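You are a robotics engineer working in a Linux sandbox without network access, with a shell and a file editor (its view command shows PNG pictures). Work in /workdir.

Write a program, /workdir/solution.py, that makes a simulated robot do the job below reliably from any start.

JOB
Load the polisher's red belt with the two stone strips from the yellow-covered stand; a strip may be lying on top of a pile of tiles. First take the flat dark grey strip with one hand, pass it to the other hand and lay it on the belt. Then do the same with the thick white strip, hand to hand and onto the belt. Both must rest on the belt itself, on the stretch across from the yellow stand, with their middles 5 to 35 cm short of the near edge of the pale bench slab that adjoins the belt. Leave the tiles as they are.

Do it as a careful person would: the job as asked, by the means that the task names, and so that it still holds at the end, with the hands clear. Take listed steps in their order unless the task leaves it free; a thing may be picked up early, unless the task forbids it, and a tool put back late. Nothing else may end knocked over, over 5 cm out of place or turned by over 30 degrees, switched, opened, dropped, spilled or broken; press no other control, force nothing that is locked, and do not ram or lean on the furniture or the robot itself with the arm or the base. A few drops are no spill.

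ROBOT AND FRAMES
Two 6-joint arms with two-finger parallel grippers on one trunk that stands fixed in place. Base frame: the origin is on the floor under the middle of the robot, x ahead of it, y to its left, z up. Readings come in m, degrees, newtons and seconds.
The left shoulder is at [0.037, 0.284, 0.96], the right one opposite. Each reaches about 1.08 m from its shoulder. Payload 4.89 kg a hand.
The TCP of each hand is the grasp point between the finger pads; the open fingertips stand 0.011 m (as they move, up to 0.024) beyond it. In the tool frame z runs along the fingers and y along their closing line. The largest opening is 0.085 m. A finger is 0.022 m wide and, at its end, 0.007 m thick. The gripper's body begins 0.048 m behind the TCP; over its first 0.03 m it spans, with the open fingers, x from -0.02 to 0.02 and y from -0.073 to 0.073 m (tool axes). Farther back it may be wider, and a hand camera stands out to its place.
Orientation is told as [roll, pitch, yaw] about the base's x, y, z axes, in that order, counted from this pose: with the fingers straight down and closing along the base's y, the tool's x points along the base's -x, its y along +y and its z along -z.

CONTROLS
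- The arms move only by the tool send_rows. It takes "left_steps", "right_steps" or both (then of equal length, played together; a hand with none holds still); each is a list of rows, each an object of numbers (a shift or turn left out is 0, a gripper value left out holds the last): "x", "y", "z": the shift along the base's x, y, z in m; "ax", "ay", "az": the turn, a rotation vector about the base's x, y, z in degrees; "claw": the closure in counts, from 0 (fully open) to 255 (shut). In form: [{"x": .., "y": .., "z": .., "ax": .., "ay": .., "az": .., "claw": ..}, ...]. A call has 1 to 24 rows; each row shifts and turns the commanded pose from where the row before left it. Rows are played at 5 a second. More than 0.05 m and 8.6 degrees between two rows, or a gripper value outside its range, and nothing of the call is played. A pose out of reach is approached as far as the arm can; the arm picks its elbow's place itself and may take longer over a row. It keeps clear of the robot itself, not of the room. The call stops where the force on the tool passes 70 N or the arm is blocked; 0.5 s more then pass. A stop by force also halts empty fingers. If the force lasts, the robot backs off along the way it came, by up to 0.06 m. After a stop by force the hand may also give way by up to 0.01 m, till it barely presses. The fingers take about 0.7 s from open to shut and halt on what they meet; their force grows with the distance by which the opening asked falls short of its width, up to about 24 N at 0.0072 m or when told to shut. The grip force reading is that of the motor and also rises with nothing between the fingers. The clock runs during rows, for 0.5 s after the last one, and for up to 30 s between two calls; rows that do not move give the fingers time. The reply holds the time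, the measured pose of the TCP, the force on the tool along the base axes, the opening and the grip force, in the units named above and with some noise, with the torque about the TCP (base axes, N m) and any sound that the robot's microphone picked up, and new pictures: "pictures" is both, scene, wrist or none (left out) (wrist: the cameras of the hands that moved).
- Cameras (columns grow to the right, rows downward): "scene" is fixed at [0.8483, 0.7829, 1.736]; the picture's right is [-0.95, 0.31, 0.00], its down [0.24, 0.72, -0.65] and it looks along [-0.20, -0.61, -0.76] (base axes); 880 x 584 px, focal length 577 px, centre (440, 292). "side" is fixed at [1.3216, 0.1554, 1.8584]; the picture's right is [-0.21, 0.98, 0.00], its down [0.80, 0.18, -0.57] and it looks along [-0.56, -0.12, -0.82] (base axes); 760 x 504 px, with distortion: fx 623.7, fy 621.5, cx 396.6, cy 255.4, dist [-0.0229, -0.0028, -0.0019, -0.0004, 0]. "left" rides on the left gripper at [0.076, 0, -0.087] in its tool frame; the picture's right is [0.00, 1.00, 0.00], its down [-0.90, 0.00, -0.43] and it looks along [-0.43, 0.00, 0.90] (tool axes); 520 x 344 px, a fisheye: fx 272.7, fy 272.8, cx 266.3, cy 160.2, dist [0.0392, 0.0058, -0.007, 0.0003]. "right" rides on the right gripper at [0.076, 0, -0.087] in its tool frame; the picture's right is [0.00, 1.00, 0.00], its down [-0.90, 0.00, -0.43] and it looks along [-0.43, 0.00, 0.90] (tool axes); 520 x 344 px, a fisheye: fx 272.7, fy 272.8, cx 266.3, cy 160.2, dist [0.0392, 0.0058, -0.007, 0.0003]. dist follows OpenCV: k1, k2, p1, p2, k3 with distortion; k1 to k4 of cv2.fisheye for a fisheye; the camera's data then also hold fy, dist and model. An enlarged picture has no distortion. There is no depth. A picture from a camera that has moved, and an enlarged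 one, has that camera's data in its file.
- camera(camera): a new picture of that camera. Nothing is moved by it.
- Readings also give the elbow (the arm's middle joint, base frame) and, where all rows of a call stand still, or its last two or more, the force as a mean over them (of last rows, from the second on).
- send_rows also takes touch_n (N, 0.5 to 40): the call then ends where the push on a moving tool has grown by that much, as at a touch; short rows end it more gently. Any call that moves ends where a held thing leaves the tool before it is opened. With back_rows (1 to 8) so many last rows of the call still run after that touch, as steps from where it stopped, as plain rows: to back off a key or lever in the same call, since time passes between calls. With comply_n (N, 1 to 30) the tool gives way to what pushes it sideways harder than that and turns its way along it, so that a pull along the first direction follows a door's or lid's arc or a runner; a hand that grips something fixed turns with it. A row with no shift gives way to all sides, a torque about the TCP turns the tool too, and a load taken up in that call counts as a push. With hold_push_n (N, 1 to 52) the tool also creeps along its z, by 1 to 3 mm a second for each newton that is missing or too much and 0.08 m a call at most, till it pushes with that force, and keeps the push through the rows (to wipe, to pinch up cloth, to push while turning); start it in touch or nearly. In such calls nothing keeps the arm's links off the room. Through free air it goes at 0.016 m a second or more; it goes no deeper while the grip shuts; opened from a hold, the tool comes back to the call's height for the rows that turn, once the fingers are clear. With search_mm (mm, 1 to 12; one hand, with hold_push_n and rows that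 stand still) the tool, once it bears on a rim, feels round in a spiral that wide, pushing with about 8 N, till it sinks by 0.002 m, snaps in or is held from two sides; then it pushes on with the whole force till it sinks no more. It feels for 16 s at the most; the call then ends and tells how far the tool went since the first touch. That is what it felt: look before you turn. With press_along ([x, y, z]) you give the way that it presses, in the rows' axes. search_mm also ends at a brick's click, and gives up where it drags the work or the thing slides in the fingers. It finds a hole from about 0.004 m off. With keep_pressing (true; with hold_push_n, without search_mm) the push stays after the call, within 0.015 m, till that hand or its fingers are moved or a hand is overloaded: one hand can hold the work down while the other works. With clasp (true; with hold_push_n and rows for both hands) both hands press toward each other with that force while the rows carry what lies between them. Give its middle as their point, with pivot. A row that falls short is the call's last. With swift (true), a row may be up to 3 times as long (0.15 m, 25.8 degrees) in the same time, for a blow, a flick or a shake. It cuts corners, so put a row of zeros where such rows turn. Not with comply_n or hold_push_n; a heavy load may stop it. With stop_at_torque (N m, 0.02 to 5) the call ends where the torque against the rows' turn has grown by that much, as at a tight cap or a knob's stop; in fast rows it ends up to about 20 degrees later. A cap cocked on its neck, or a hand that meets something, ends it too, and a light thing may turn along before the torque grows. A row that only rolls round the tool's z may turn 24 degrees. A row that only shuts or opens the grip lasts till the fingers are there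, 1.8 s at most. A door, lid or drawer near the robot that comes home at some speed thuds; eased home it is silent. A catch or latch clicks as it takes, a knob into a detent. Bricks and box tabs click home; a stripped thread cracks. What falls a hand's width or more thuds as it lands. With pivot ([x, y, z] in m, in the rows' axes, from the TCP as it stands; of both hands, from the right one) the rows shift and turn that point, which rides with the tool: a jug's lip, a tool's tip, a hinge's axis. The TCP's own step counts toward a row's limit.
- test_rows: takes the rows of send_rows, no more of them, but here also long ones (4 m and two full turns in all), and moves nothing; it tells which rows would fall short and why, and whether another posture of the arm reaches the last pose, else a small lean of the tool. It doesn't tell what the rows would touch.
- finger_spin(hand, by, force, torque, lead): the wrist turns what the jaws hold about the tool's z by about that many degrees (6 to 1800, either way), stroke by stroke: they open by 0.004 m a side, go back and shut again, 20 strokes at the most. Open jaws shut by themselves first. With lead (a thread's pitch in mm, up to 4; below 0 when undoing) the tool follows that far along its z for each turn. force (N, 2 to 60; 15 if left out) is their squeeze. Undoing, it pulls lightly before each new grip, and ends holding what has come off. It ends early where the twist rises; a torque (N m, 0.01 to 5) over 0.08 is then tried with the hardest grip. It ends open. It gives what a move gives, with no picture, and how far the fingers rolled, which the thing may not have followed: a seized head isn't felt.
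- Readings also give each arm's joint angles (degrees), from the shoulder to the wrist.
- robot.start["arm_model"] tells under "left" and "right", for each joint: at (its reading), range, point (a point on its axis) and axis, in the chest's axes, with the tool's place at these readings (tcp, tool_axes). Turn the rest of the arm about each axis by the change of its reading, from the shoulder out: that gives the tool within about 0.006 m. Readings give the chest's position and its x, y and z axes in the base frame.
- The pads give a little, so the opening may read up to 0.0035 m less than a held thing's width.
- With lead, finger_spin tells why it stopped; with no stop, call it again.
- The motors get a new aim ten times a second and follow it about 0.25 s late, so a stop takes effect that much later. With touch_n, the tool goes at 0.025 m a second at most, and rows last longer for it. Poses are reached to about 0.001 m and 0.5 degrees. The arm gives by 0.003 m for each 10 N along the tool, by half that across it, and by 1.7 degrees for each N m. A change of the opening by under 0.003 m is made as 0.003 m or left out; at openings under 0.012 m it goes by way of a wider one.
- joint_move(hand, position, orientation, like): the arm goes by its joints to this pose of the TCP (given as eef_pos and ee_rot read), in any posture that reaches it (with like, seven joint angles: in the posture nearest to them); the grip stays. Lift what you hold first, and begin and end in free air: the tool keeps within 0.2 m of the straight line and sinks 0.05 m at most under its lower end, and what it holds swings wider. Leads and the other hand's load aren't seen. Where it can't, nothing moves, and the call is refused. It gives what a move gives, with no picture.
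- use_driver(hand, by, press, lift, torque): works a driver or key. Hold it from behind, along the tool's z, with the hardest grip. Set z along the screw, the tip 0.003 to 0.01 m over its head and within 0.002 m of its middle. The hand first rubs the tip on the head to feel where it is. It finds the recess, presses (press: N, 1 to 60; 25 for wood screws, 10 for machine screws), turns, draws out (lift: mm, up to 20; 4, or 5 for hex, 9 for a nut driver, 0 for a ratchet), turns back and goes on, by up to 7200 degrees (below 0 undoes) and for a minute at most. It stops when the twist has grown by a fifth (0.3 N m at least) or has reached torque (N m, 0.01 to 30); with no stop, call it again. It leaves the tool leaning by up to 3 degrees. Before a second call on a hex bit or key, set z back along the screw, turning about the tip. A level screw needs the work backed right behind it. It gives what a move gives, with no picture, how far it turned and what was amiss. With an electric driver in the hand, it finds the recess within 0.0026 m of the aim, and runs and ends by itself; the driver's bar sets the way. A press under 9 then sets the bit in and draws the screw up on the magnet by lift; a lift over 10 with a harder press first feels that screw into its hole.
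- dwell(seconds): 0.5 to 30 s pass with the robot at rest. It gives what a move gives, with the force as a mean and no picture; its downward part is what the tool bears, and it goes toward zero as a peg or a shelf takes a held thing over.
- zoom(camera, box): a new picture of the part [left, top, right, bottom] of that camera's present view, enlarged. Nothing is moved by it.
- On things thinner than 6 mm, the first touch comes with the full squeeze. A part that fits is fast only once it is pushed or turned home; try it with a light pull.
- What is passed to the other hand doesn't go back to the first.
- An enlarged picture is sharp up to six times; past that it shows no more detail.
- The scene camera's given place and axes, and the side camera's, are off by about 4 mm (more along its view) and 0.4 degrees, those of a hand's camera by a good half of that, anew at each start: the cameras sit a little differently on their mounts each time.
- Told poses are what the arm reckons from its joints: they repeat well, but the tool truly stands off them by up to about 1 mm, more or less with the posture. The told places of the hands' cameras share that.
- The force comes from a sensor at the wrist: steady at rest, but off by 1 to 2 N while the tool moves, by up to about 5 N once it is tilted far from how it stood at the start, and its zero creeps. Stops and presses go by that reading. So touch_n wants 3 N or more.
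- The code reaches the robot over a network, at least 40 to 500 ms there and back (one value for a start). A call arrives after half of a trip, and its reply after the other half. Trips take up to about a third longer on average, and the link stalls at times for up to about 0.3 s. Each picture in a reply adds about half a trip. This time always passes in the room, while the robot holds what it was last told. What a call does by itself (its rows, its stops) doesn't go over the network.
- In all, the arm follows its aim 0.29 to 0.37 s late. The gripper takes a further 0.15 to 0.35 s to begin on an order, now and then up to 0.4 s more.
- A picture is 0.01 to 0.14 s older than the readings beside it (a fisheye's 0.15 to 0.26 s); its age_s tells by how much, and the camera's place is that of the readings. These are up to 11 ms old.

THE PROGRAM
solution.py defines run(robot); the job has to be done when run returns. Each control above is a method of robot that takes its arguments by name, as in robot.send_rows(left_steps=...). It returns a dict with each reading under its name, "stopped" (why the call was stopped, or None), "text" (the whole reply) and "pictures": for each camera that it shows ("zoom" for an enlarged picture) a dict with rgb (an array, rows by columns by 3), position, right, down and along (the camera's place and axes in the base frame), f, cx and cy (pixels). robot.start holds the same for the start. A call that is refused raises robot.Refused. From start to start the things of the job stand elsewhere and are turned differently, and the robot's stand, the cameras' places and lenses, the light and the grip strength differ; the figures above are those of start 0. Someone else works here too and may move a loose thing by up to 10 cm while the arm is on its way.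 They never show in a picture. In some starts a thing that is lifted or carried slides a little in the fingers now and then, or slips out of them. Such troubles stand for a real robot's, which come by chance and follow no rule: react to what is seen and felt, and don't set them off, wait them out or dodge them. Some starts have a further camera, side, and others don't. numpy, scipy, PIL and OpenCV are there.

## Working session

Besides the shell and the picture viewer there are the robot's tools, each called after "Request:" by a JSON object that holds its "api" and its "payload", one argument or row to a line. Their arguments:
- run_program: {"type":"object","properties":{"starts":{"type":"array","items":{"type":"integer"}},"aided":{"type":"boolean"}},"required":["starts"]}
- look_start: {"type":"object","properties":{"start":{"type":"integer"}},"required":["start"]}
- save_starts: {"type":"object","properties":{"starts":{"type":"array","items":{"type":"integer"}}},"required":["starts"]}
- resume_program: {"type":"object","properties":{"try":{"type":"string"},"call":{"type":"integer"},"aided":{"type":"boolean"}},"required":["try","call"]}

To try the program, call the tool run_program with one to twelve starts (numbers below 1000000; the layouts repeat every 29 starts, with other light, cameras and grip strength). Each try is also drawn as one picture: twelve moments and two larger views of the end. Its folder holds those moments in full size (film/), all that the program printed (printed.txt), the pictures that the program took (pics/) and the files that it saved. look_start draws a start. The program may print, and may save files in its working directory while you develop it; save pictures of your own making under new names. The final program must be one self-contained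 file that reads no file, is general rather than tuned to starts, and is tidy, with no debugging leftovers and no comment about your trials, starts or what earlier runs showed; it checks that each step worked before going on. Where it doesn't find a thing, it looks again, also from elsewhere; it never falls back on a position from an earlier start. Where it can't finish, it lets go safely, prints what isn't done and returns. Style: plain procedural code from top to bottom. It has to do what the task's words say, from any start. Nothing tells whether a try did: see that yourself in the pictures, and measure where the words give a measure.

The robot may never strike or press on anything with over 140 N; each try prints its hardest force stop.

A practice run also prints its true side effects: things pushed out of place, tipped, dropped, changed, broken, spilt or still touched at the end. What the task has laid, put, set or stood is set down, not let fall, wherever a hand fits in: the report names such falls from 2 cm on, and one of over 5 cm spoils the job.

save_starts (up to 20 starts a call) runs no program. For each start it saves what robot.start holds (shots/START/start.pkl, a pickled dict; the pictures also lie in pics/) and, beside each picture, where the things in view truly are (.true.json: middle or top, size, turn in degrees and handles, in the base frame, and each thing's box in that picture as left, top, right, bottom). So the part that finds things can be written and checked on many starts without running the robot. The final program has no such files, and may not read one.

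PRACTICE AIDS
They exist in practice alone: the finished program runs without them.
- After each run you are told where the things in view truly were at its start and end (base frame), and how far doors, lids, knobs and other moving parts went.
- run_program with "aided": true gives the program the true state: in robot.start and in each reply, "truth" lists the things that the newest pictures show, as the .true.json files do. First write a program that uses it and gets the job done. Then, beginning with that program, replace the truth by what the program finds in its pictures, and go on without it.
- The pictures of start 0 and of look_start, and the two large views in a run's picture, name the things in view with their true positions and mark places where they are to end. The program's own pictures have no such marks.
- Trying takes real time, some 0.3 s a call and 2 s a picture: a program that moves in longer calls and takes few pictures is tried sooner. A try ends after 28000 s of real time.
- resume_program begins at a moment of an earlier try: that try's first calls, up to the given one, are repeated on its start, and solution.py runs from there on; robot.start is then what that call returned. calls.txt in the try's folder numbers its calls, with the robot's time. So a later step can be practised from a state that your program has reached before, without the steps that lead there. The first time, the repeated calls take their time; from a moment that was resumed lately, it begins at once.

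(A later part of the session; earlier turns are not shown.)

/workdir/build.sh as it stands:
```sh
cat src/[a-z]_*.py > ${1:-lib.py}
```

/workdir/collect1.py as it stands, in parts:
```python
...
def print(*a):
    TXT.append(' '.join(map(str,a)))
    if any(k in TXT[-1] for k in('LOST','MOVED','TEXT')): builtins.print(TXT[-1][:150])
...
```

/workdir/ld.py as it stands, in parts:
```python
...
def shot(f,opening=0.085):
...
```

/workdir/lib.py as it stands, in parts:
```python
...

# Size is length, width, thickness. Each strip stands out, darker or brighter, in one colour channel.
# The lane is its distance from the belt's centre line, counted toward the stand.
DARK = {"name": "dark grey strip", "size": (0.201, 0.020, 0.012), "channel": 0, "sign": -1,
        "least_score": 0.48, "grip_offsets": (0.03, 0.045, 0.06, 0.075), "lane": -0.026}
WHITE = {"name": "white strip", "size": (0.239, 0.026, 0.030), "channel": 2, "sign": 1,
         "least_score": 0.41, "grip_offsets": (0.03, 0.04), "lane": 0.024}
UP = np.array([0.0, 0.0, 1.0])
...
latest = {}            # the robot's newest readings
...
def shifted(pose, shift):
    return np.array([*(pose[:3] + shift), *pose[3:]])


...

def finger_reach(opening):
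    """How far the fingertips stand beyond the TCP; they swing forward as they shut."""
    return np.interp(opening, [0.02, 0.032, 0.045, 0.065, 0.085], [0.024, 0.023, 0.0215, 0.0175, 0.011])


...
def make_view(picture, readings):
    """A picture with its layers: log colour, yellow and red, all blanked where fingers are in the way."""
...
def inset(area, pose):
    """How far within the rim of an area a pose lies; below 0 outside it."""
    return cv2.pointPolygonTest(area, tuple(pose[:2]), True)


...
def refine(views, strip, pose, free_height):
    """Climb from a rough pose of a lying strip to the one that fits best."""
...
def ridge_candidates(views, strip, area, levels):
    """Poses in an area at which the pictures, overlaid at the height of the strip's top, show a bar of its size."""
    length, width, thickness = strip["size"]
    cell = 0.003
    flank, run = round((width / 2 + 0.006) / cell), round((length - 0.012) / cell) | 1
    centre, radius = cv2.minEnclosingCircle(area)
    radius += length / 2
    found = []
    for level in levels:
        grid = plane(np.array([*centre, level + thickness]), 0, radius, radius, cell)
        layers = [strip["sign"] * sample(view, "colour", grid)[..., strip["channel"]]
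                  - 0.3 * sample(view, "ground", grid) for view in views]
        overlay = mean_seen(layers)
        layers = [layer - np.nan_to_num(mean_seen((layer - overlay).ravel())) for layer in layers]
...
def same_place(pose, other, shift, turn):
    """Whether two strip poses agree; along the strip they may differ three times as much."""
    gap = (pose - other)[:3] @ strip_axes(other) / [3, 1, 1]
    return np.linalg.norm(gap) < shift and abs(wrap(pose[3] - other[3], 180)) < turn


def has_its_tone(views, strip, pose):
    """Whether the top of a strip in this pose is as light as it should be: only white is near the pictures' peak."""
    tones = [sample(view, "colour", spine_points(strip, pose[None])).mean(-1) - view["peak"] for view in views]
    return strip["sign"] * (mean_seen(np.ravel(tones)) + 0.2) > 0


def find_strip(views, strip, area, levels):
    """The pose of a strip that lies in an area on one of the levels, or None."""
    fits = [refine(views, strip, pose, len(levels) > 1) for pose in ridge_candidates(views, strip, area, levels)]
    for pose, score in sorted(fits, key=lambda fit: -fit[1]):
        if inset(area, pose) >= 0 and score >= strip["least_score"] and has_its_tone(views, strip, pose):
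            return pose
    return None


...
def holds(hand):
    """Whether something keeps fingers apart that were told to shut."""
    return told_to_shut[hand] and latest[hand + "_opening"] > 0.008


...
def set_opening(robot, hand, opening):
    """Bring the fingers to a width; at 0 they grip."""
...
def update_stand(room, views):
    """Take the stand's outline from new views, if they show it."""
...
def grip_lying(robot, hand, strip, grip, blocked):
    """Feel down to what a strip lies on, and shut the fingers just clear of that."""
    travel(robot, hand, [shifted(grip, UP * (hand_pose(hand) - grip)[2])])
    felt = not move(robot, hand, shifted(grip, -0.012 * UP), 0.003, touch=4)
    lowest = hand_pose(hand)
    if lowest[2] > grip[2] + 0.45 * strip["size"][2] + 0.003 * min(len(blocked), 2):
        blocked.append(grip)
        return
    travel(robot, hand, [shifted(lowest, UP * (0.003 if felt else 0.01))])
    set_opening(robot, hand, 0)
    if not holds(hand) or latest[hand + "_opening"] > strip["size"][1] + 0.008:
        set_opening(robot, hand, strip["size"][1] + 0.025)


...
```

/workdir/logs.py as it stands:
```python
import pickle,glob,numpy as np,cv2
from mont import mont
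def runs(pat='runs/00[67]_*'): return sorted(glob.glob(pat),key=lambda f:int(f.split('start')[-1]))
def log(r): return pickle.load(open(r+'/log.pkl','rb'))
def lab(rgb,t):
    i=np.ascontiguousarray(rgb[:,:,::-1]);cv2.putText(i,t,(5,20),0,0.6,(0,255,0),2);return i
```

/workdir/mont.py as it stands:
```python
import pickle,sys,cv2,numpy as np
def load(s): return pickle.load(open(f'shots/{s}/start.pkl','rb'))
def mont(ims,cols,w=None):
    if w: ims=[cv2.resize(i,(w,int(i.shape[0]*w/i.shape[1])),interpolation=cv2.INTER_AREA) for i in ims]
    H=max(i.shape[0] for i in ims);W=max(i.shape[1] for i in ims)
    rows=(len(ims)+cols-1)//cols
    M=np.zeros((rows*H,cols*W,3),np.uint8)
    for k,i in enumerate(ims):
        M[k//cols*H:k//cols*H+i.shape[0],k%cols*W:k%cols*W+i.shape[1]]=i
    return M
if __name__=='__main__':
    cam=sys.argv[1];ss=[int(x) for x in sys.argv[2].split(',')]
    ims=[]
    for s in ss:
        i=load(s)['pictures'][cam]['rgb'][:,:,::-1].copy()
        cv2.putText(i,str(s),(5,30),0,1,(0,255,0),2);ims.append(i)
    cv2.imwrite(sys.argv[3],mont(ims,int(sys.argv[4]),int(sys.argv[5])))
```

```bash
cd /workdir && grep -h 'set_opening.* 0.000 ->' runs/03[0-8]_*/log.txt | awk '{print $3, $6}' | awk '{k=$1" "int($2*2000+0.5)/2; c[k]++} END{for(k in c) print k, c[k]}' | sort -k1,1 -k2,2n; cat runs/038_start4006/log.txt | cut -c1-200; cat ld.py lp.py; cat t20.py
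```

```text
left 0 2
left 20 43
left 26 40
right 0 2
right 20 48
right 26 49
   4.0 update_stand near [0.644 0.472 0.83 ] n 607 (0.0s)
  15.0 measure_belt edge [ 1.03  -0.414  0.828] yaw -0.2 (0.2s)
  15.0 plan_laying [ 0.79  -0.439  0.851 -0.239 18.   ] (0.0s)
  15.0 plan_laying [ 0.79  -0.389  0.851 -0.239 18.   ] (0.0s)
  18.2 set_opening left 0.085 -> 0.0851 0.0 at [ 0.76   0.385  1.14  -0.    -0.   ] (0.0s)
  32.0 update_stand near [0.638 0.484 0.802] n 817 (0.1s)
  32.0 find_strip dark  [ 0.7    0.38   0.803 58.     0.   ] err 0.7 -0.5 -3.0 yaw 0.0 tilt 0 score 0.67 (2.9s)
  32.0 find_strip white [0.869 0.416 0.981 0.    0.   ] err 0.1 0.8 -3.0 yaw 0.0 tilt 0 score 0.51 (3.1s)
  32.0 plan_pick off 0.030 lean 18 grip [ 0.684  0.355  0.823 58.    18.   ] shift [-0.02  0.02] clear 0.020 (2.8s)
  47.0 set_opening left 0.045 -> 0.0453 0.0 at [ 0.662  0.377  1.14  58.031 18.2  ] (0.0s)
  62.5 still_there dark  [ 0.7    0.383  0.803 58.     0.   ] err 2.7 0.5 -3.0 yaw 0.0 tilt 0 score 0.77 (0.0s)
  64.1   STOP send_rows stopped in row 23 (left hand): touch [('left', [0.6844, 0.3565, 0.8239], [0.2, 0.0, 0.2])]
  72.9 set_opening left 0.000 -> 0.02 41.6 at [ 0.684  0.356  0.827 58.075 18.2  ] (0.0s)
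  72.9 grip_lying planned [ 0.684  0.357  0.823 58.    18.   ] (0.0s)
  79.3 pick_up True (0.1s)
  83.5 set_opening right 0.085 -> 0.0851 0.1 at [ 0.41  -0.11   1.19  44.836 40.   ] (0.0s)
  92.2 held_pose dark  [  0.52    0.002   1.097 -90.      0.   ] err 1.0 1.0 -1.0 yaw 0.0 tilt 0 score 0.65 (0.1s)
  97.8 set_opening right 0.045 -> 0.0453 0.0 at [ 0.519 -0.049  1.18  90.031 18.1  ] (0.0s)
 104.2 set_opening right 0.000 -> 0.02 42.2 at [ 0.52  -0.028  1.115 90.162 18.1  ] (0.0s)
 106.6 set_opening left 0.045 -> 0.0453 0.1 at [  0.52    0.031   1.12  -89.939  17.9  ] (0.0s)
 112.0 hand_over True (0.2s)
 118.0   STOP send_rows stopped in row 18 (right hand): touch [('right', [0.7894, -0.4397, 0.8557], [0.7, 0.1, 0.8])]
 124.7 set_opening right 0.030 -> 0.0304 0.0 at [ 0.79  -0.44   0.855 -0.431 18.1  ] (0.0s)
 132.6 set_opening right 0.085 -> 0.0849 0.0 at [ 0.7   -0.413  1.048 -0.553 15.3  ] (0.0s)
 138.7 find_strip dark  [ 0.823 -0.439  0.834 -0.5    0.   ] err 2.2 0.7 -2.0 yaw -0.5 tilt 0 score 0.79 (0.2s)
 138.7 strip_to_mend None (0.0s)
 142.0 set_opening left 0.085 -> 0.0851 0.1 at [ 0.421  0.419  1.14   0.2   -0.1  ] (0.0s)
 156.5 update_stand near [0.644 0.485 0.802] n 795 (0.1s)
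 156.5 find_strip white [0.87  0.416 0.979 0.    0.   ] err 1.5 1.1 -5.0 yaw 0.0 tilt 0 score 0.51 (2.9s)
 156.5 plan_pick off 0.030 lean 18 grip [ 0.84   0.416  0.99  -0.    18.   ] shift [0. 0.] clear 0.025 (0.7s)
 167.2 set_opening left 0.051 -> 0.0513 0.0 at [ 0.841  0.416  1.14  -0.038 18.1  ] (0.0s)
 173.3 still_there white [0.876 0.416 0.979 0.    0.   ] err 7.5 1.3 -5.0 yaw 0.0 tilt 0 score 0.69 (0.0s)
 180.8   STOP send_rows stopped in row 5 (left hand): touch [('left', [0.8464, 0.4161, 0.9922], [-0.2, -1.3, 1.9])]
 186.2 set_opening left 0.000 -> 0.026 42.0 at [ 0.846  0.416  0.996 -0.069 18.   ] (0.0s)
 186.2 grip_lying planned [ 0.846  0.416  0.99   0.    18.   ] (0.0s)
 190.7 pick_up True (0.1s)
 195.8 set_opening right 0.085 -> 0.0849 0.1 at [ 0.41  -0.11   1.19  44.936 40.1  ] (0.0s)
 203.1 held_pose white [  0.52    0.012   1.092 -90.     -3.5  ] err -3.8 0.0 -2.4 yaw 0.0 tilt 4 score 0.61 (0.1s)
 208.4 set_opening right 0.051 -> 0.0508 0.1 at [ 0.52  -0.044  1.162 89.864 21.2  ] (0.0s)
 214.4 set_opening right 0.000 -> 0.026 42.3 at [ 0.52  -0.019  1.098 90.274 21.8  ] (0.0s)
 216.9 set_opening left 0.051 -> 0.0515 0.0 at [  0.52    0.03    1.112 -89.962  18.   ] (0.0s)
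 222.5 hand_over True (0.2s)
 228.7 still_there dark  [ 0.823 -0.439  0.834 -0.5    0.   ] err 2.2 0.7 -2.0 yaw -0.5 tilt 0 score 0.83 (0.0s)
 232.1   STOP send_rows stopped in row 19 (right hand): touch [('right', [0.7891, -0.3893, 0.8553], [0.2, 0.3, 0.6])]
 239.8 set_opening right 0.036 -> 0.0363 0.3 at [ 0.789 -0.389  0.854 -0.4   18.4  ] (0.0s)
 247.5 set_opening right 0.085 -> 0.0851 0.0 at [ 0.7   -0.413  1.048 -0.278 15.1  ] (0.0s)
 253.8 find_strip dark  [ 0.823 -0.44   0.834 -0.5    0.   ] err 2.2 0.1 -2.0 yaw -0.5 tilt 0 score 0.78 (0.2s)
 253.8 find_strip white [  0.818  -0.389   0.843 179.5     0.   ] err -1.5 -0.6 -2.0 yaw -0.5 tilt 0 score 0.85 (0.2s)
 253.8 strip_to_mend None (0.0s)
import glob,json,cv2,numpy as np
from scipy.spatial.transform import Rotation
CAM=np.array([[0,1,0],[-0.90,0,-0.43],[-0.43,0,0.90]],float);CAM/=np.linalg.norm(CAM,axis=1,keepdims=True)
def shot(f,opening=0.085):
    p=json.load(open(f[:-4]+'.json'));p['rgb']=cv2.imread(f)[:,:,::-1].copy()
    A=np.array([p['right'],p['down'],p['along']]).T@CAM
    pos=np.array(p['position'])-A@[0.076,0,-0.087]
    rot=Rotation.from_matrix(A@np.diag([-1.,1,-1])).as_euler('xyz',degrees=True)
    read={}
    for h in('left','right'): read.update({h+'_eef_pos':pos,h+'_ee_rot':rot,h+'_opening':opening})
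    return p,read
import sys
from logs import *
r=glob.glob('runs/'+sys.argv[1]+'*')[0];L=log(r)
sel=[(k,e) for k,e in enumerate(L) if any(t in e['tag'] for t in sys.argv[2].split(','))]
if len(sys.argv)>5: sel=eval('sel['+sys.argv[5]+']')
cv2.imwrite('v/m1.png',mont([lab(p['rgb'],'%d %s'%(k,e['tag'][-12:])) for k,e in sel for p in e['pics'].values()],int(sys.argv[3]),int(sys.argv[4])))
from logs import *
import lib
from lib import *
from t1 import tpose
import sys,time
lib.reachable=lambda *a:True
np.set_printoptions(precision=3,suppress=True,linewidth=200)
seen=set()
for r in (runs('runs/010_*')+runs('runs/011_*')+runs('runs/016_*')+runs('runs/026_*'))[int(sys.argv[1])::2]:
    s=int(r.split('start')[-1])
    if s%29 in seen: continue
    seen.add(s%29)
    L=log(r);g=[e for e in L if e['tag']=='search_stand'][:4]
    views=[make_view(e['pics']['left'],e['read']) for e in g]
    T={t['name']:t for e in g for t in e['truth']}
    pose,white=tpose(T['broken stone strip']),tpose(T['stone strip'])
    room={'stand':np.array([[*white[:2],0.80]])};update_stand(room,views)
    area, table = cv2.convexHull(np.float32(room["stand"][:, :2]))[:, 0], room["stand"][0, 2]
    ob=np.vstack([obstacle_points(views,area,0.8,white[2]-0.015),strip_points(WHITE,white)])
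    t=time.process_time();p=plan_pick(None,'left',DARK,pose,area,ob,1.14,[]);t=time.process_time()-t
    sh=(p['path'][1]-p['path'][2])[:2]
    print('%4d'%s,((pose-white)[:2]@strip_axes(white)[:2,:2]),'%4d'%wrap(pose[3]-white[3],180),'off %.3f lean %d'%(p['offset'],p['lean']),sh,'clear %.3f'%clearance(DARK,pose,p['path'],cKDTree(ob)),'in %.3f -> %.3f'%(cv2.pointPolygonTest(area,tuple(pose[:2]),True),cv2.pointPolygonTest(area,tuple(pose[:2]+sh),True)),'%.1fs'%t,flush=True)
```

```bash
cd /workdir && cat logs.py && cat > t21.py <<'E'
from ld import *
import lib
from lib import *
np.set_printoptions(precision=3,suppress=True,linewidth=200)
def rolled(s): return dict(s,size=(s['size'][0],s['size'][2],s['size'][1]))
d='runs/037_start4006/pics/'
def V(n,o=0.085): return make_view(*shot(d+n+'_left.png',o))
for g,c in ((['021','025','028','032'],'044'),(['061','065','068','072'],'083'),(['115','118','121','125'],'135'),(['165','168','171','174'],None),(['178','181','184','187'],'197'),(['207','210','213','216'],'225')):
    views=[V(n) for n in g]
    room={'stand':np.array([[0.85,0.45,0.80]])};update_stand(room,views)
    area, table = cv2.convexHull(np.float32(room["stand"][:, :2]))[:, 0], room["stand"][0, 2]
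    levels=table+np.arange(-0.016,0.24,0.008)
    print(g,table)
    for way in (DARK,rolled(DARK)):
        cands=ridge_candidates(views,way,area,levels)
        for fit in (DARK,rolled(DARK)):
            fits=sorted([refine(views,fit,p,True) for p in cands],key=lambda f:-f[1])
            p,s=fits[0]
            o=[f[1] for f in fits if not same_place(f[0],p,0.02,10)]
            close=refine([V(c,0.045)],fit,p,False) if c else (p,0)
            print('  cand',way['size'][1],'fit',fit['size'][1],p,'%.2f'%s,'other %.2f'%max(o+[0]),'inset %.3f'%inset(area,p),'close',close[0],'%.2f'%close[1])
E
python3 t21.py
```

```text
import pickle,glob,numpy as np,cv2
from mont import mont
def runs(pat='runs/00[67]_*'): return sorted(glob.glob(pat),key=lambda f:int(f.split('start')[-1]))
def log(r): return pickle.load(open(r+'/log.pkl','rb'))
def lab(rgb,t):
    i=np.ascontiguousarray(rgb[:,:,::-1]);cv2.putText(i,t,(5,20),0,0.6,(0,255,0),2);return i
['021', '025', '028', '032'] 0.8040000000000002
  cand 0.02 fit 0.02 [ 0.7    0.381  0.803 58.     0.   ] 0.67 other 0.45 inset 0.062 close [ 0.7    0.382  0.803 58.     0.   ] 0.77
  cand 0.02 fit 0.012 [ 0.699  0.381  0.803 58.     0.   ] 0.58 other 0.52 inset 0.062 close [ 0.701  0.383  0.803 59.5    0.   ] 0.44
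  cand 0.012 fit 0.02 [ 0.7    0.381  0.803 58.     0.   ] 0.67 other 0.46 inset 0.061 close [ 0.699  0.382  0.803 58.     0.   ] 0.77
  cand 0.012 fit 0.012 [ 0.7    0.381  0.803 58.     0.   ] 0.58 other 0.52 inset 0.062 close [ 0.701  0.382  0.803 60.     0.   ] 0.44
['061', '065', '068', '072'] 0.8040000000000002
  cand 0.02 fit 0.02 [ 0.664  0.375  0.799 64.5    0.   ] 0.49 other 0.43 inset 0.034 close [ 0.672  0.395  0.799 65.     0.   ] 0.59
  cand 0.02 fit 0.012 [ 0.661  0.377  0.808 64.5    0.   ] 0.63 other 0.48 inset 0.031 close [ 0.66   0.377  0.808 64.     0.   ] 0.77
  cand 0.012 fit 0.02 [ 0.664  0.375  0.798 64.5    0.   ] 0.49 other 0.45 inset 0.034 close [ 0.671  0.395  0.798 65.     0.   ] 0.60
  cand 0.012 fit 0.012 [ 0.661  0.377  0.808 64.5    0.   ] 0.63 other 0.49 inset 0.031 close [ 0.66   0.377  0.808 64.     0.   ] 0.77
['115', '118', '121', '125'] 0.8040000000000002
  cand 0.02 fit 0.02 [ 0.658  0.356  0.804 65.5    0.   ] 0.50 other 0.43 inset 0.027 close [ 0.658  0.359  0.804 64.5    0.   ] 0.55
  cand 0.02 fit 0.012 [ 0.657  0.358  0.806 65.     0.   ] 0.63 other 0.45 inset 0.026 close [ 0.655  0.359  0.806 64.     0.   ] 0.78
  cand 0.012 fit 0.02 [ 0.658  0.356  0.804 65.5    0.   ] 0.50 other 0.42 inset 0.027 close [ 0.658  0.359  0.804 64.5    0.   ] 0.55
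  cand 0.012 fit 0.012 [ 0.657  0.358  0.806 65.     0.   ] 0.63 other 0.46 inset 0.026 close [ 0.655  0.359  0.806 64.     0.   ] 0.78
['165', '168', '171', '174'] 0.8040000000000002
  cand 0.02 fit 0.02 [ 0.649  0.34   0.806 62.5    0.   ] 0.47 other 0.43 inset 0.006 close [ 0.649  0.34   0.806 62.5    0.   ] 0.00
  cand 0.02 fit 0.012 [ 0.651  0.339  0.807 65.5    0.   ] 0.62 other 0.48 inset 0.007 close [ 0.651  0.339  0.807 65.5    0.   ] 0.00
  cand 0.012 fit 0.02 [ 0.65   0.34   0.807 62.5    0.   ] 0.47 other 0.41 inset 0.007 close [ 0.65   0.34   0.807 62.5    0.   ] 0.00
  cand 0.012 fit 0.012 [ 0.651  0.341  0.81  65.     0.   ] 0.62 other 0.49 inset 0.008 close [ 0.651  0.341  0.81  65.     0.   ] 0.00
['178', '181', '184', '187'] 0.8000000000000002
  cand 0.02 fit 0.02 [ 0.652  0.338  0.8   65.     0.   ] 0.49 other 0.43 inset 0.007 close [ 0.66   0.358  0.8   66.     0.   ] 0.57
  cand 0.02 fit 0.012 [ 0.65   0.339  0.806 65.5    0.   ] 0.58 other 0.43 inset 0.006 close [ 0.65   0.341  0.806 64.5    0.   ] 0.75
  cand 0.012 fit 0.02 [ 0.652  0.337  0.8   65.     0.   ] 0.49 other 0.36 inset 0.006 close [ 0.654  0.345  0.8   65.     0.   ] 0.54
  cand 0.012 fit 0.012 [ 0.651  0.339  0.804 65.     0.   ] 0.58 other 0.40 inset 0.007 close [ 0.652  0.345  0.804 64.5    0.   ] 0.75
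['207', '210', '213', '216'] 0.8040000000000002
  cand 0.02 fit 0.02 [ 0.652  0.337  0.803 65.     0.   ] 0.50 other 0.41 inset 0.006 close [ 0.657  0.349  0.803 65.5    0.   ] 0.55
  cand 0.02 fit 0.012 [ 0.65   0.339  0.806 65.     0.   ] 0.63 other 0.47 inset 0.007 close [ 0.649  0.341  0.806 64.5    0.   ] 0.77
  cand 0.012 fit 0.02 [ 0.872  0.665  0.969 55.5    0.   ] 0.41 other 0.40 inset -0.015 close [ 0.824  0.596  0.969 55.5    0.   ] 0.00
  cand 0.012 fit 0.012 [ 0.882  0.674  0.969 55.     0.   ] 0.45 other 0.42 inset -0.024 close [ 0.833  0.605  0.969 55.     0.   ] 0.00
```

```bash
cd /workdir && cp -r src v/src_v4 && python3 - <<'E'
import re
def sub(f,a,b):
    s=open(f).read();assert s.count(a)==1,(f,a,s.count(a));open(f,'w').write(s.replace(a,b))
sub('src/a_head.py','''# Size is length, width, thickness. Each strip stands out, darker or brighter, in one colour channel.
''','''# Size is length, width and thickness as the strip lies. Each stands out, darker or brighter, in one colour channel.
''')
sub('src/a_head.py','''def finger_reach(opening):''','''def rolled(strip):
    """The same strip lying on its next long side, as it may after a fall."""
    length, width, thickness = strip["size"]
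    return dict(strip, size=(length, thickness, width))


def finger_reach(opening):''')
sub('src/b_see.py','''    flank, run = round((width / 2 + 0.006) / cell), round((length - 0.012) / cell) | 1
''','''    flank, run = round((max(width, 0.02) / 2 + 0.006) / cell), round((length - 0.012) / cell) | 1
''')
sub('src/b_see.py','''    """The pose of a strip that lies in an area on one of the levels, or None."""
    fits = [refine(views, strip, pose, len(levels) > 1) for pose in ridge_candidates(views, strip, area, levels)]
    for pose, score in sorted(fits, key=lambda fit: -fit[1]):
        if inset(area, pose) >= 0 and score >= strip["least_score"] and has_its_tone(views, strip, pose):
            return pose
    return None
''','''    """The pose of a strip that lies in an area on one of the levels, or None. Notes if the strip has rolled over."""
    fits = []
    for rough in ridge_candidates(views, strip, area, levels):
        for shape, doubt in ((strip, 0.0), (rolled(strip), 0.05)):
            rise = (shape["size"][2] - strip["size"][2]) / 2
            pose, score = refine(views, shape, shifted(rough, rise * UP), len(levels) > 1)
            fits.append((score - doubt, pose, shape))
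    for score, pose, shape in sorted(fits, key=lambda fit: -fit[0]):
        if inset(area, pose) >= 0 and score >= strip["least_score"] and has_its_tone(views, shape, pose):
            strip.update(shape)
            return pose
    return None
''')
sub('src/f_job.py','''    """Feel down to what a strip lies on, and shut the fingers just clear of that."""
''','''    """Feel down to what a strip lies on, and shut the fingers just clear of that. They tell if it has rolled over."""
''')
sub('src/f_job.py','''    if not holds(hand) or latest[hand + "_opening"] > strip["size"][1] + 0.008:
        set_opening(robot, hand, strip["size"][1] + 0.025)
''','''    gripped, (_, width, thickness) = latest[hand + "_opening"], strip["size"]
    if not holds(hand) or gripped > max(width, thickness) + 0.006:
        set_opening(robot, hand, width + 0.025)
    elif abs(gripped - thickness) < abs(gripped - width):
        strip.update(rolled(strip))
''')
E
sh build.sh; awk 'length>120' lib.py; cat t1.py | head -20; ls runs/*/log.pkl | wc -l
cat > t22.py <<'E'
from logs import *
import lib,sys,importlib.util
from lib import *
spec=importlib.util.spec_from_file_location('old','v/final_v4.py');old=importlib.util.module_from_spec(spec);spec.loader.exec_module(old)
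np.set_printoptions(precision=3,suppress=True,linewidth=200)
D0,W0=dict(DARK),dict(WHITE)
def err(p,t):
    if p is None: return 'None'
    return '%.0f'%(1000*np.linalg.norm(p[:3]-t['centre']))
rs=[r for r in sorted(glob.glob('runs/0[23]*_start*')) if glob.glob(r+'/log.pkl') and int(r[5:8])>=24]
for r in rs[int(sys.argv[1])::2]:
    L=log(r);g=[e for e in L if e['tag'].endswith('search_stand')]
    g=[e for e in g if 'left' in e['pics'] or 'right' in e['pics']][:4]
    if len(g)<4 or not g[0]['truth']: continue
    views=[make_view(list(e['pics'].values())[0],e['read']) for e in g]
    T={t['name']:t for e in g for t in e['truth']}
    if 'stone strip' not in T or 'broken stone strip' not in T: continue
    room={'stand':np.array([[*T['stone strip']['centre'][:2],0.80]])};update_stand(room,views)
    area, table = cv2.convexHull(np.float32(room["stand"][:, :2]))[:, 0], room["stand"][0, 2]
    levels=table+np.arange(-0.016,0.24,0.008)
    out=[]
    for S,S0,n in((DARK,D0,'broken stone strip'),(WHITE,W0,'stone strip')):
        S.update(S0)
        c=ridge_candidates(views,S,area,levels)
        lib_rc=lib.ridge_candidates;lib.ridge_candidates=old.ridge_candidates=lambda *a:c
        po=old.find_strip(views,S0,area,levels);p=find_strip(views,S,area,levels);lib.ridge_candidates=lib_rc
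        out.append('%s old %s new %s %s'%(S['name'][:5],err(po,T[n]),err(p,T[n]),'ROLLED' if S['size']!=S0['size'] else ''))
    print(r,*out,flush=True)
E
(python3 t22.py 0 > /tmp/a0.txt 2>&1 & python3 t22.py 1 > /tmp/a1.txt 2>&1; wait); cat /tmp/a0.txt /tmp/a1.txt | wc -l; cat /tmp/a0.txt /tmp/a1.txt | awk '$4!=$6 || /ROLLED/ || /None/ || $9!=$11'
```

```text
from logs import *
import lib,time,cam
from lib import *
np.set_printoptions(precision=3,suppress=True,linewidth=200)
def tpose(t): return np.array([*t['centre'],t['yaw'],0.])
def err(p,t):
    d=(p[:3]-t[:3])@strip_axes(t)*1000
    return '%5.1f %5.1f %5.1f %5.1f'%(*d,wrap(p[3]-t[3],180))
if __name__=='__main__':
  for r in runs():
    s=int(r.split('start')[-1]);o,yaw=cam.frame(s);yaw=np.degrees(yaw);U=heading(yaw);V=heading(yaw+90);O=np.r_[o,0]
    area=np.float32([(O+u*U+v*V)[:2] for u,v in((0.62,0.29),(1.1,0.29),(1.1,0.64),(0.62,0.64))])
    L=log(r);S=[e for e in L if e['tag']=='survey']
    T={t['name']:t for e in S for t in e['truth']}
    t0=time.time();views=[make_view(e['pics']['left'],e['read']) for e in S];t1=time.time()
    for strip,n in((DARK,'broken stone strip'),(WHITE,'stone strip')):
        t2=time.time();C=ridge_candidates(views,strip,area,np.arange(0.785,1.03,0.008));t3=time.time()
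        out=[refine(views,strip,p,True) for p in C]
        t=tpose(T[n]);print(r[-7:],n[:5],'%.1f %.1f'%(t3-t2,time.time()-t3),' | '.join('%.2f %s'%(sc,err(p,t)) for (p,sc) in sorted(out,key=lambda o:-o[1])[:1]), '|| others', ' '.join('%.2f'%sc for (p,sc) in out if not same_place(p,t,0.016,4)))
129
53
runs/026_start122 dark  old 3 new 3  white old None new None 
runs/026_start179 dark  old 3 new 3  white old None new None 
runs/031_start122 dark  old 2 new 2  white old None new None 
runs/031_start179 dark  old 3 new 3  white old None new None 
runs/026_start2008 dark  old 4 new 4  white old None new None 
runs/031_start2008 dark  old 9 new 9  white old None new None 
```

```bash
cd /workdir && cat /tmp/a0.txt /tmp/a1.txt | awk '$4!=$6 || $9!=$11 || /ROLLED/' | head; head -3 /tmp/a0.txt; python3 t21.py | grep -v 'cand 0.012' | head -3; cat > res.py <<'E'

# ---- RESUME WRAPPER, PRACTICE ONLY
_run3=run
def run(robot):
    pics={}
    for c in ('scene','side','left','right'):
        try: pics.update(robot.camera(camera=c)['pictures'])
        except robot.Refused: pass
    robot.start['pictures']=pics
    _run3(robot)
E
sh build.sh; cat lib.py dbg.py res.py > solution.py
```

```text
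runs/026_start110 dark  old 3 new 3  white old 3 new 3 
runs/026_start122 dark  old 3 new 3  white old None new None 
runs/026_start153 dark  old 4 new 4  white old 5 new 5 
['021', '025', '028', '032'] 0.8040000000000002
  cand 0.02 fit 0.02 [ 0.7    0.381  0.803 58.     0.   ] 0.67 other 0.45 inset 0.062 close [ 0.7    0.382  0.803 58.     0.   ] 0.77
  cand 0.02 fit 0.012 [ 0.699  0.381  0.803 58.     0.   ] 0.58 other 0.52 inset 0.062 close [ 0.701  0.383  0.803 59.5    0.   ] 0.44
```

Request:
{"api": "resume_program", "payload": {
  "try": "037_start4006",
  "call": 46,
  "aided": true
}}

```text
start 4006: the program ran to its end; ended at 353 s after 134 calls; force stops 0; side effects: none; picture: runs/039_start4006/film.png
truly, at the start (base frame, m): broken stone strip middle [0.699, 0.38, 0.806], turned 58.0 degrees; start of the belt top [0.8, -0.406, 0.83], turned -90.0 degrees; stone strip middle [0.869, 0.415, 0.984], turned 0.0 degrees
truly, at the end (base frame, m): broken stone strip middle [0.823, -0.439, 0.84], turned 179.0 degrees; start of the belt top [0.8, -0.406, 0.83], turned -90.0 degrees; stone strip middle [0.816, -0.388, 0.845], turned 180.0 degrees
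truly, parts that move: far guide roller turns from 0 (shut) to 360 (open) degrees: 0 at the start, 0 to 0 on the way, 0 at the end; near guide roller turns from 0 (shut) to 360 (open) degrees: 0 at the start, 0 to 0 on the way, 0 at the end
Both strips lie on the belt.
```

```bash
cd /workdir && cut -c1-170 runs/039_start4006/log.txt | grep -v 'set_opening.*0.0[3-8][0-9] ->'
```

```text
  97.4 update_stand near [0.652 0.463 0.84 ] n 683 (0.0s)
 108.3 measure_belt edge [ 1.03  -0.415  0.828] yaw -0.3 (0.2s)
 108.3 plan_laying [ 0.79  -0.439  0.851 -0.314 18.   ] (0.0s)
 108.3 plan_laying [ 0.79  -0.389  0.851 -0.314 18.   ] (0.0s)
 125.3 update_stand near [0.64  0.487 0.804] n 883 (0.1s)
 125.3 find_strip dark  [ 0.661  0.376  0.807 64.5    0.   ] err 1.1 -0.3 -3.0 yaw 0.5 tilt 90 score 0.63 (3.1s)
 125.3 find_strip white [ 0.869  0.416  0.981 -0.5    0.   ] err 0.2 0.9 -3.0 yaw -0.5 tilt 0 score 0.50 (3.4s)
 125.3 plan_pick off 0.030 lean 18 grip [ 0.648  0.349  0.823 64.5   18.   ] shift [0. 0.] clear 0.025 (2.4s)
 155.3 still_there dark  [ 0.661  0.378  0.807 64.     0.   ] err 3.0 0.7 -3.0 yaw 0.0 tilt 90 score 0.77 (0.0s)
 156.8   STOP send_rows stopped in row 24 (left hand): touch [('left', [0.6472, 0.351, 0.8254], [-0.3, 0.0, 0.0])]
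 166.4 set_opening left 0.000 -> 0.012 41.6 at [ 0.647  0.351  0.828 63.869 18.3  ] (0.0s)
 166.4 grip_lying planned [ 0.648  0.351  0.823 64.    18.   ] (0.0s)
 172.7 pick_up True (0.1s)
 185.8 held_pose dark  [  0.52    0.      1.106 -90.     -3.   ] err 1.0 1.0 0.1 yaw 0.0 tilt 90 score 0.59 (0.1s)
 197.8 set_opening right 0.000 -> 0.012 41.9 at [ 0.519 -0.032  1.118 90.    21.   ] (0.0s)
 205.9 hand_over True (0.2s)
 211.9   STOP send_rows stopped in row 18 (right hand): touch [('right', [0.7903, -0.4388, 0.8556], [-0.6, 0.8, 1.0])]
 218.6 set_opening right 0.022 -> 0.0221 0.1 at [ 0.79  -0.439  0.855 -0.6   18.2  ] (0.0s)
 232.8 find_strip dark  [ 0.826 -0.439  0.838 -0.5    0.   ] err 2.8 0.4 -2.0 yaw 0.5 tilt 90 score 0.79 (0.3s)
 232.8 strip_to_mend None (0.0s)
 250.2 update_stand near [0.64  0.483 0.8  ] n 877 (0.1s)
 250.2 find_strip white [0.869 0.416 0.981 0.    0.   ] err -0.1 1.4 -3.0 yaw 0.0 tilt 0 score 0.50 (3.4s)
 250.2 plan_pick off 0.030 lean 18 grip [ 0.839  0.416  0.992  0.    18.   ] shift [0. 0.] clear 0.025 (0.8s)
 267.8 still_there white [0.872 0.416 0.981 0.    0.   ] err 2.9 1.4 -3.0 yaw 0.0 tilt 0 score 0.69 (0.0s)
 275.1   STOP send_rows stopped in row 6 (left hand): touch [('left', [0.8417, 0.4166, 0.9924], [-0.1, -1.5, 2.6])]
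 280.7 set_opening left 0.000 -> 0.026 42.0 at [ 0.842  0.416  0.995  0.    17.8  ] (0.0s)
 280.7 grip_lying planned [ 0.842  0.416  0.992  0.    18.   ] (0.0s)
 285.3 pick_up True (0.1s)
 297.7 held_pose white [  0.52    0.006   1.11  -90.     -2.   ] err -1.9 1.0 -0.1 yaw 0.0 tilt 0 score 0.59 (0.1s)
 310.0 set_opening right 0.000 -> 0.026 41.8 at [ 0.52  -0.023  1.118 90.166 20.   ] (0.0s)
 317.9 hand_over True (0.2s)
 323.2 still_there dark  [ 0.826 -0.439  0.838 -0.5    0.   ] err 2.8 0.4 -2.0 yaw 0.5 tilt 90 score 0.81 (0.0s)
 327.6   STOP send_rows stopped in row 18 (right hand): touch [('right', [0.7901, -0.3879, 0.8553], [-0.7, 0.2, 0.9])]
 348.8 find_strip dark  [ 0.826 -0.439  0.838 -1.     0.   ] err 2.7 -0.0 -2.0 yaw 0.0 tilt 90 score 0.78 (0.4s)
 348.8 find_strip white [ 0.819 -0.387  0.843 -0.5    0.   ] err 2.6 0.7 -2.0 yaw -0.5 tilt 0 score 0.85 (0.4s)
 348.8 strip_to_mend None (0.0s)
```

```bash
cd /workdir && sh build.sh solution.py && cp solution.py v/final_v5.py && awk 'length>120' solution.py | wc -l; grep -cE 'truth|open\(|pickle|DEBUG|FAULT' solution.py; python3 -c "import solution"; python3 -m pyflakes solution.py 2>&1 | head
```

```text
0
0
python3.13: No module named pyflakes
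```

Request:
{"api": "run_program", "payload": {
  "starts": [4013,4014,4015,4016,4017,4018,4019,4020,4021,4022,4023,4024]
}}

```text
start 4013: the program ran to its end; ended at 299 s after 157 calls; force stops 0; side effects: none; picture: runs/040_start4013/film.png
truly, at the start (base frame, m): broken stone strip middle [0.683, 0.416, 0.806], turned -100.0 degrees; start of the belt top [0.8, -0.406, 0.83], turned -90.0 degrees; stone strip middle [0.869, 0.415, 0.984], turned 0.0 degrees
truly, at the end (base frame, m): broken stone strip middle [0.815, -0.437, 0.836], turned 0.0 degrees; start of the belt top [0.8, -0.406, 0.83], turned -90.0 degrees; stone strip middle [0.818, -0.387, 0.845], turned -180.0 degrees
truly, parts that move: far guide roller turns from 0 (shut) to 360 (open) degrees: 0 at the start, 0 to 0 on the way, 0 at the end; near guide roller turns from 0 (shut) to 360 (open) degrees: 0 at the start, 0 to 0 on the way, 0 at the end
Both strips lie on the belt.

start 4014: the program ran to its end; ended at 236 s after 131 calls; force stops 0; side effects: none; picture: runs/040_start4014/film.png
truly, at the start (base frame, m): broken stone strip middle [0.675, 0.392, 0.806], turned -98.0 degrees; start of the belt top [0.8, -0.406, 0.83], turned -90.0 degrees; stone strip middle [0.869, 0.415, 0.984], turned 0.0 degrees; raw tile middle [0.868, 0.421, 0.964], turned -85.0 degrees; raw tile middle [0.877, 0.42, 0.954], turned -87.0 degrees; raw tile middle [0.873, 0.422, 0.944], turned -88.0 degrees; raw tile middle [0.871, 0.423, 0.934], turned -87.0 degrees; raw tile middle [0.868, 0.423, 0.924], turned -88.0 degrees
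truly, at the end (base frame, m): broken stone strip middle [0.825, -0.441, 0.836], turned 0.0 degrees; start of the belt top [0.8, -0.406, 0.83], turned -90.0 degrees; stone strip middle [0.822, -0.391, 0.845], turned 180.0 degrees
truly, parts that move: far guide roller turns from 0 (shut) to 360 (open) degrees: 0 at the start, 0 to 0 on the way, 0 at the end; near guide roller turns from 0 (shut) to 360 (open) degrees: 0 at the start, 0 to 0 on the way, 0 at the end
Both strips lie on the belt.

start 4015: the program ran to its end; ended at 230 s after 130 calls; force stops 0; side effects: none; picture: runs/040_start4015/film.png
truly, at the start (base frame, m): broken stone strip middle [0.711, 0.472, 0.806], turned -93.0 degrees; start of the belt top [0.8, -0.406, 0.83], turned -90.0 degrees; stone strip middle [0.869, 0.415, 0.984], turned 0.0 degrees
truly, at the end (base frame, m): broken stone strip middle [0.823, -0.439, 0.836], turned 0.0 degrees; start of the belt top [0.8, -0.406, 0.83], turned -90.0 degrees; stone strip middle [0.821, -0.388, 0.845], turned 180.0 degrees
truly, parts that move: far guide roller turns from 0 (shut) to 360 (open) degrees: 0 at the start, 0 to 0 on the way, 0 at the end; near guide roller turns from 0 (shut) to 360 (open) degrees: 0 at the start, 0 to 0 on the way, 0 at the end
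Both strips lie on the belt.

start 4016: the program ran to its end; ended at 297 s after 160 calls; force stops 0; side effects: none; picture: runs/040_start4016/film.png
truly, at the start (base frame, m): broken stone strip middle [0.684, 0.391, 0.806], turned 75.0 degrees; start of the belt top [0.8, -0.406, 0.83], turned -90.0 degrees; stone strip middle [0.869, 0.415, 0.984], turned 0.0 degrees
truly, at the end (base frame, m): broken stone strip middle [0.828, -0.442, 0.836], turned 180.0 degrees; start of the belt top [0.8, -0.406, 0.83], turned -90.0 degrees; stone strip middle [0.823, -0.392, 0.845], turned 180.0 degrees
truly, parts that move: far guide roller turns from 0 (shut) to 360 (open) degrees: 0 at the start, 0 to 0 on the way, 0 at the end; near guide roller turns from 0 (shut) to 360 (open) degrees: 0 at the start, 0 to 0 on the way, 0 at the end
Both strips lie on the belt.

start 4017: the program ran to its end; ended at 323 s after 169 calls; force stops 0; side effects: none; picture: runs/040_start4017/film.png
truly, at the start (base frame, m): broken stone strip middle [0.739, 0.333, 0.806], turned -86.0 degrees; start of the belt top [0.85, -0.456, 0.83], turned -90.0 degrees; stone strip middle [0.919, 0.365, 0.984], turned 0.0 degrees
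truly, at the end (base frame, m): broken stone strip middle [0.88, -0.492, 0.836], turned 0.0 degrees; start of the belt top [0.85, -0.456, 0.83], turned -90.0 degrees; stone strip middle [0.881, -0.441, 0.845], turned 180.0 degrees
truly, parts that move: far guide roller turns from 0 (shut) to 360 (open) degrees: 0 at the start, 0 to 0 on the way, 0 at the end; near guide roller turns from 0 (shut) to 360 (open) degrees: 0 at the start, 0 to 0 on the way, 0 at the end
Both strips lie on the belt.

start 4018: the program ran to its end; ended at 414 s after 218 calls; force stops 0; side effects: none; picture: runs/040_start4018/film.png
truly, at the start (base frame, m): broken stone strip middle [0.192, 0.713, 0.806], turned -37.0 degrees; start of the belt top [0.853, 0.208, 0.83], turned -45.0 degrees; stone strip middle [0.321, 0.837, 0.984], turned 45.0 degrees
truly, at the end (base frame, m): broken stone strip middle [0.848, 0.155, 0.836], turned 45.0 degrees; start of the belt top [0.853, 0.208, 0.83], turned -45.0 degrees; stone strip middle [0.812, 0.191, 0.845], turned -135.0 degrees
truly, parts that move: far guide roller turns from 0 (shut) to 360 (open) degrees: 0 at the start, 0 to 0 on the way, 0 at the end; tail drum turns from 0 (shut) to 360 (open) degrees: 0 at the start, 0 to 0 on the way, 0 at the end; near guide roller turns from 0 (shut) to 360 (open) degrees: 0 at the start, 0 to 0 on the way, 0 at the end
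Both strips lie on the belt.

start 4019: the program ran to its end; ended at 255 s after 131 calls; force stops 0; side effects: none; picture: runs/040_start4019/film.png
truly, at the start (base frame, m): broken stone strip middle [0.732, 0.47, 0.806], turned -84.0 degrees; start of the belt top [0.85, -0.356, 0.83], turned -90.0 degrees; stone strip middle [0.919, 0.465, 0.984], turned 0.0 degrees
truly, at the end (base frame, m): broken stone strip middle [0.875, -0.389, 0.836], turned 0.0 degrees; start of the belt top [0.85, -0.356, 0.83], turned -90.0 degrees; stone strip middle [0.872, -0.339, 0.845], turned -180.0 degrees
truly, parts that move: far guide roller turns from 0 (shut) to 360 (open) degrees: 0 at the start, 0 to 0 on the way, 0 at the end; near guide roller turns from 0 (shut) to 360 (open) degrees: 0 at the start, 0 to 0 on the way, 0 at the end
Both strips lie on the belt.

start 4020: the program ran to its end; ended at 230 s after 131 calls; force stops 0; side effects: none; picture: runs/040_start4020/film.png
truly, at the start (base frame, m): broken stone strip middle [0.667, 0.356, 0.806], turned -100.0 degrees; start of the belt top [0.8, -0.456, 0.83], turned -90.0 degrees; stone strip middle [0.869, 0.365, 0.984], turned 0.0 degrees
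truly, at the end (base frame, m): broken stone strip middle [0.828, -0.492, 0.836], turned 0.0 degrees; start of the belt top [0.8, -0.456, 0.83], turned -90.0 degrees; stone strip middle [0.827, -0.443, 0.845], turned 180.0 degrees
truly, parts that move: far guide roller turns from 0 (shut) to 360 (open) degrees: 0 at the start, 0 to 0 on the way, 0 at the end; near guide roller turns from 0 (shut) to 360 (open) degrees: 0 at the start, 0 to 0 on the way, 0 at the end
Both strips lie on the belt.

start 4021: the program ran to its end; ended at 261 s after 131 calls; force stops 0; side effects: none; picture: runs/040_start4021/film.png
truly, at the start (base frame, m): broken stone strip middle [0.698, 0.402, 0.806], turned -89.0 degrees; start of the belt top [0.8, -0.406, 0.83], turned -90.0 degrees; stone strip middle [0.869, 0.415, 0.984], turned 0.0 degrees
truly, at the end (base frame, m): broken stone strip middle [0.816, -0.438, 0.836], turned 0.0 degrees; start of the belt top [0.8, -0.406, 0.83], turned -90.0 degrees; stone strip middle [0.817, -0.39, 0.845], turned 180.0 degrees
truly, parts that move: far guide roller turns from 0 (shut) to 360 (open) degrees: 0 at the start, 0 to 0 on the way, 0 at the end; near guide roller turns from 0 (shut) to 360 (open) degrees: 0 at the start, 0 to 0 on the way, 0 at the end
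Both strips lie on the belt.

start 4022: the program ran to its end; ended at 235 s after 133 calls; force stops 0; side effects: none; picture: runs/040_start4022/film.png
truly, at the start (base frame, m): broken stone strip middle [0.721, 0.421, 0.806], turned -76.0 degrees; start of the belt top [0.85, -0.406, 0.83], turned -90.0 degrees; stone strip middle [0.919, 0.415, 0.984], turned 0.0 degrees
truly, at the end (base frame, m): broken stone strip middle [0.87, -0.44, 0.836], turned 180.0 degrees; start of the belt top [0.85, -0.406, 0.83], turned -90.0 degrees; stone strip middle [0.869, -0.39, 0.845], turned -180.0 degrees
truly, parts that move: far guide roller turns from 0 (shut) to 360 (open) degrees: 0 at the start, 0 to 0 on the way, 0 at the end; near guide roller turns from 0 (shut) to 360 (open) degrees: 0 at the start, 0 to 0 on the way, 0 at the end
Both strips lie on the belt.

start 4023: the program ran to its end; ended at 252 s after 132 calls; force stops 0; side effects: none; picture: runs/040_start4023/film.png
truly, at the start (base frame, m): broken stone strip middle [0.676, 0.395, 0.806], turned 101.0 degrees; start of the belt top [0.8, -0.406, 0.83], turned -90.0 degrees; stone strip middle [0.869, 0.415, 0.984], turned 0.0 degrees
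truly, at the end (base frame, m): broken stone strip middle [0.826, -0.44, 0.836], turned 180.0 degrees; start of the belt top [0.8, -0.406, 0.83], turned -90.0 degrees; stone strip middle [0.827, -0.389, 0.845], turned 180.0 degrees
truly, parts that move: far guide roller turns from 0 (shut) to 360 (open) degrees: 0 at the start, 0 to 0 on the way, 0 at the end; near guide roller turns from 0 (shut) to 360 (open) degrees: 0 at the start, 0 to 0 on the way, 0 at the end
Both strips lie on the belt.

start 4024: the program ran to its end; ended at 251 s after 131 calls; force stops 0; side effects: none; picture: runs/040_start4024/film.png
truly, at the start (base frame, m): broken stone strip middle [0.681, 0.391, 0.806], turned 102.0 degrees; start of the belt top [0.8, -0.406, 0.83], turned -90.0 degrees; stone strip middle [0.869, 0.415, 0.984], turned 0.0 degrees
truly, at the end (base frame, m): broken stone strip middle [0.829, -0.438, 0.836], turned 180.0 degrees; start of the belt top [0.8, -0.406, 0.83], turned -90.0 degrees; stone strip middle [0.824, -0.388, 0.845], turned 180.0 degrees
truly, parts that move: far guide roller turns from 0 (shut) to 360 (open) degrees: 0 at the start, 0 to 0 on the way, 0 at the end; near guide roller turns from 0 (shut) to 360 (open) degrees: 0 at the start, 0 to 0 on the way, 0 at the end
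Both strips lie on the belt.
```

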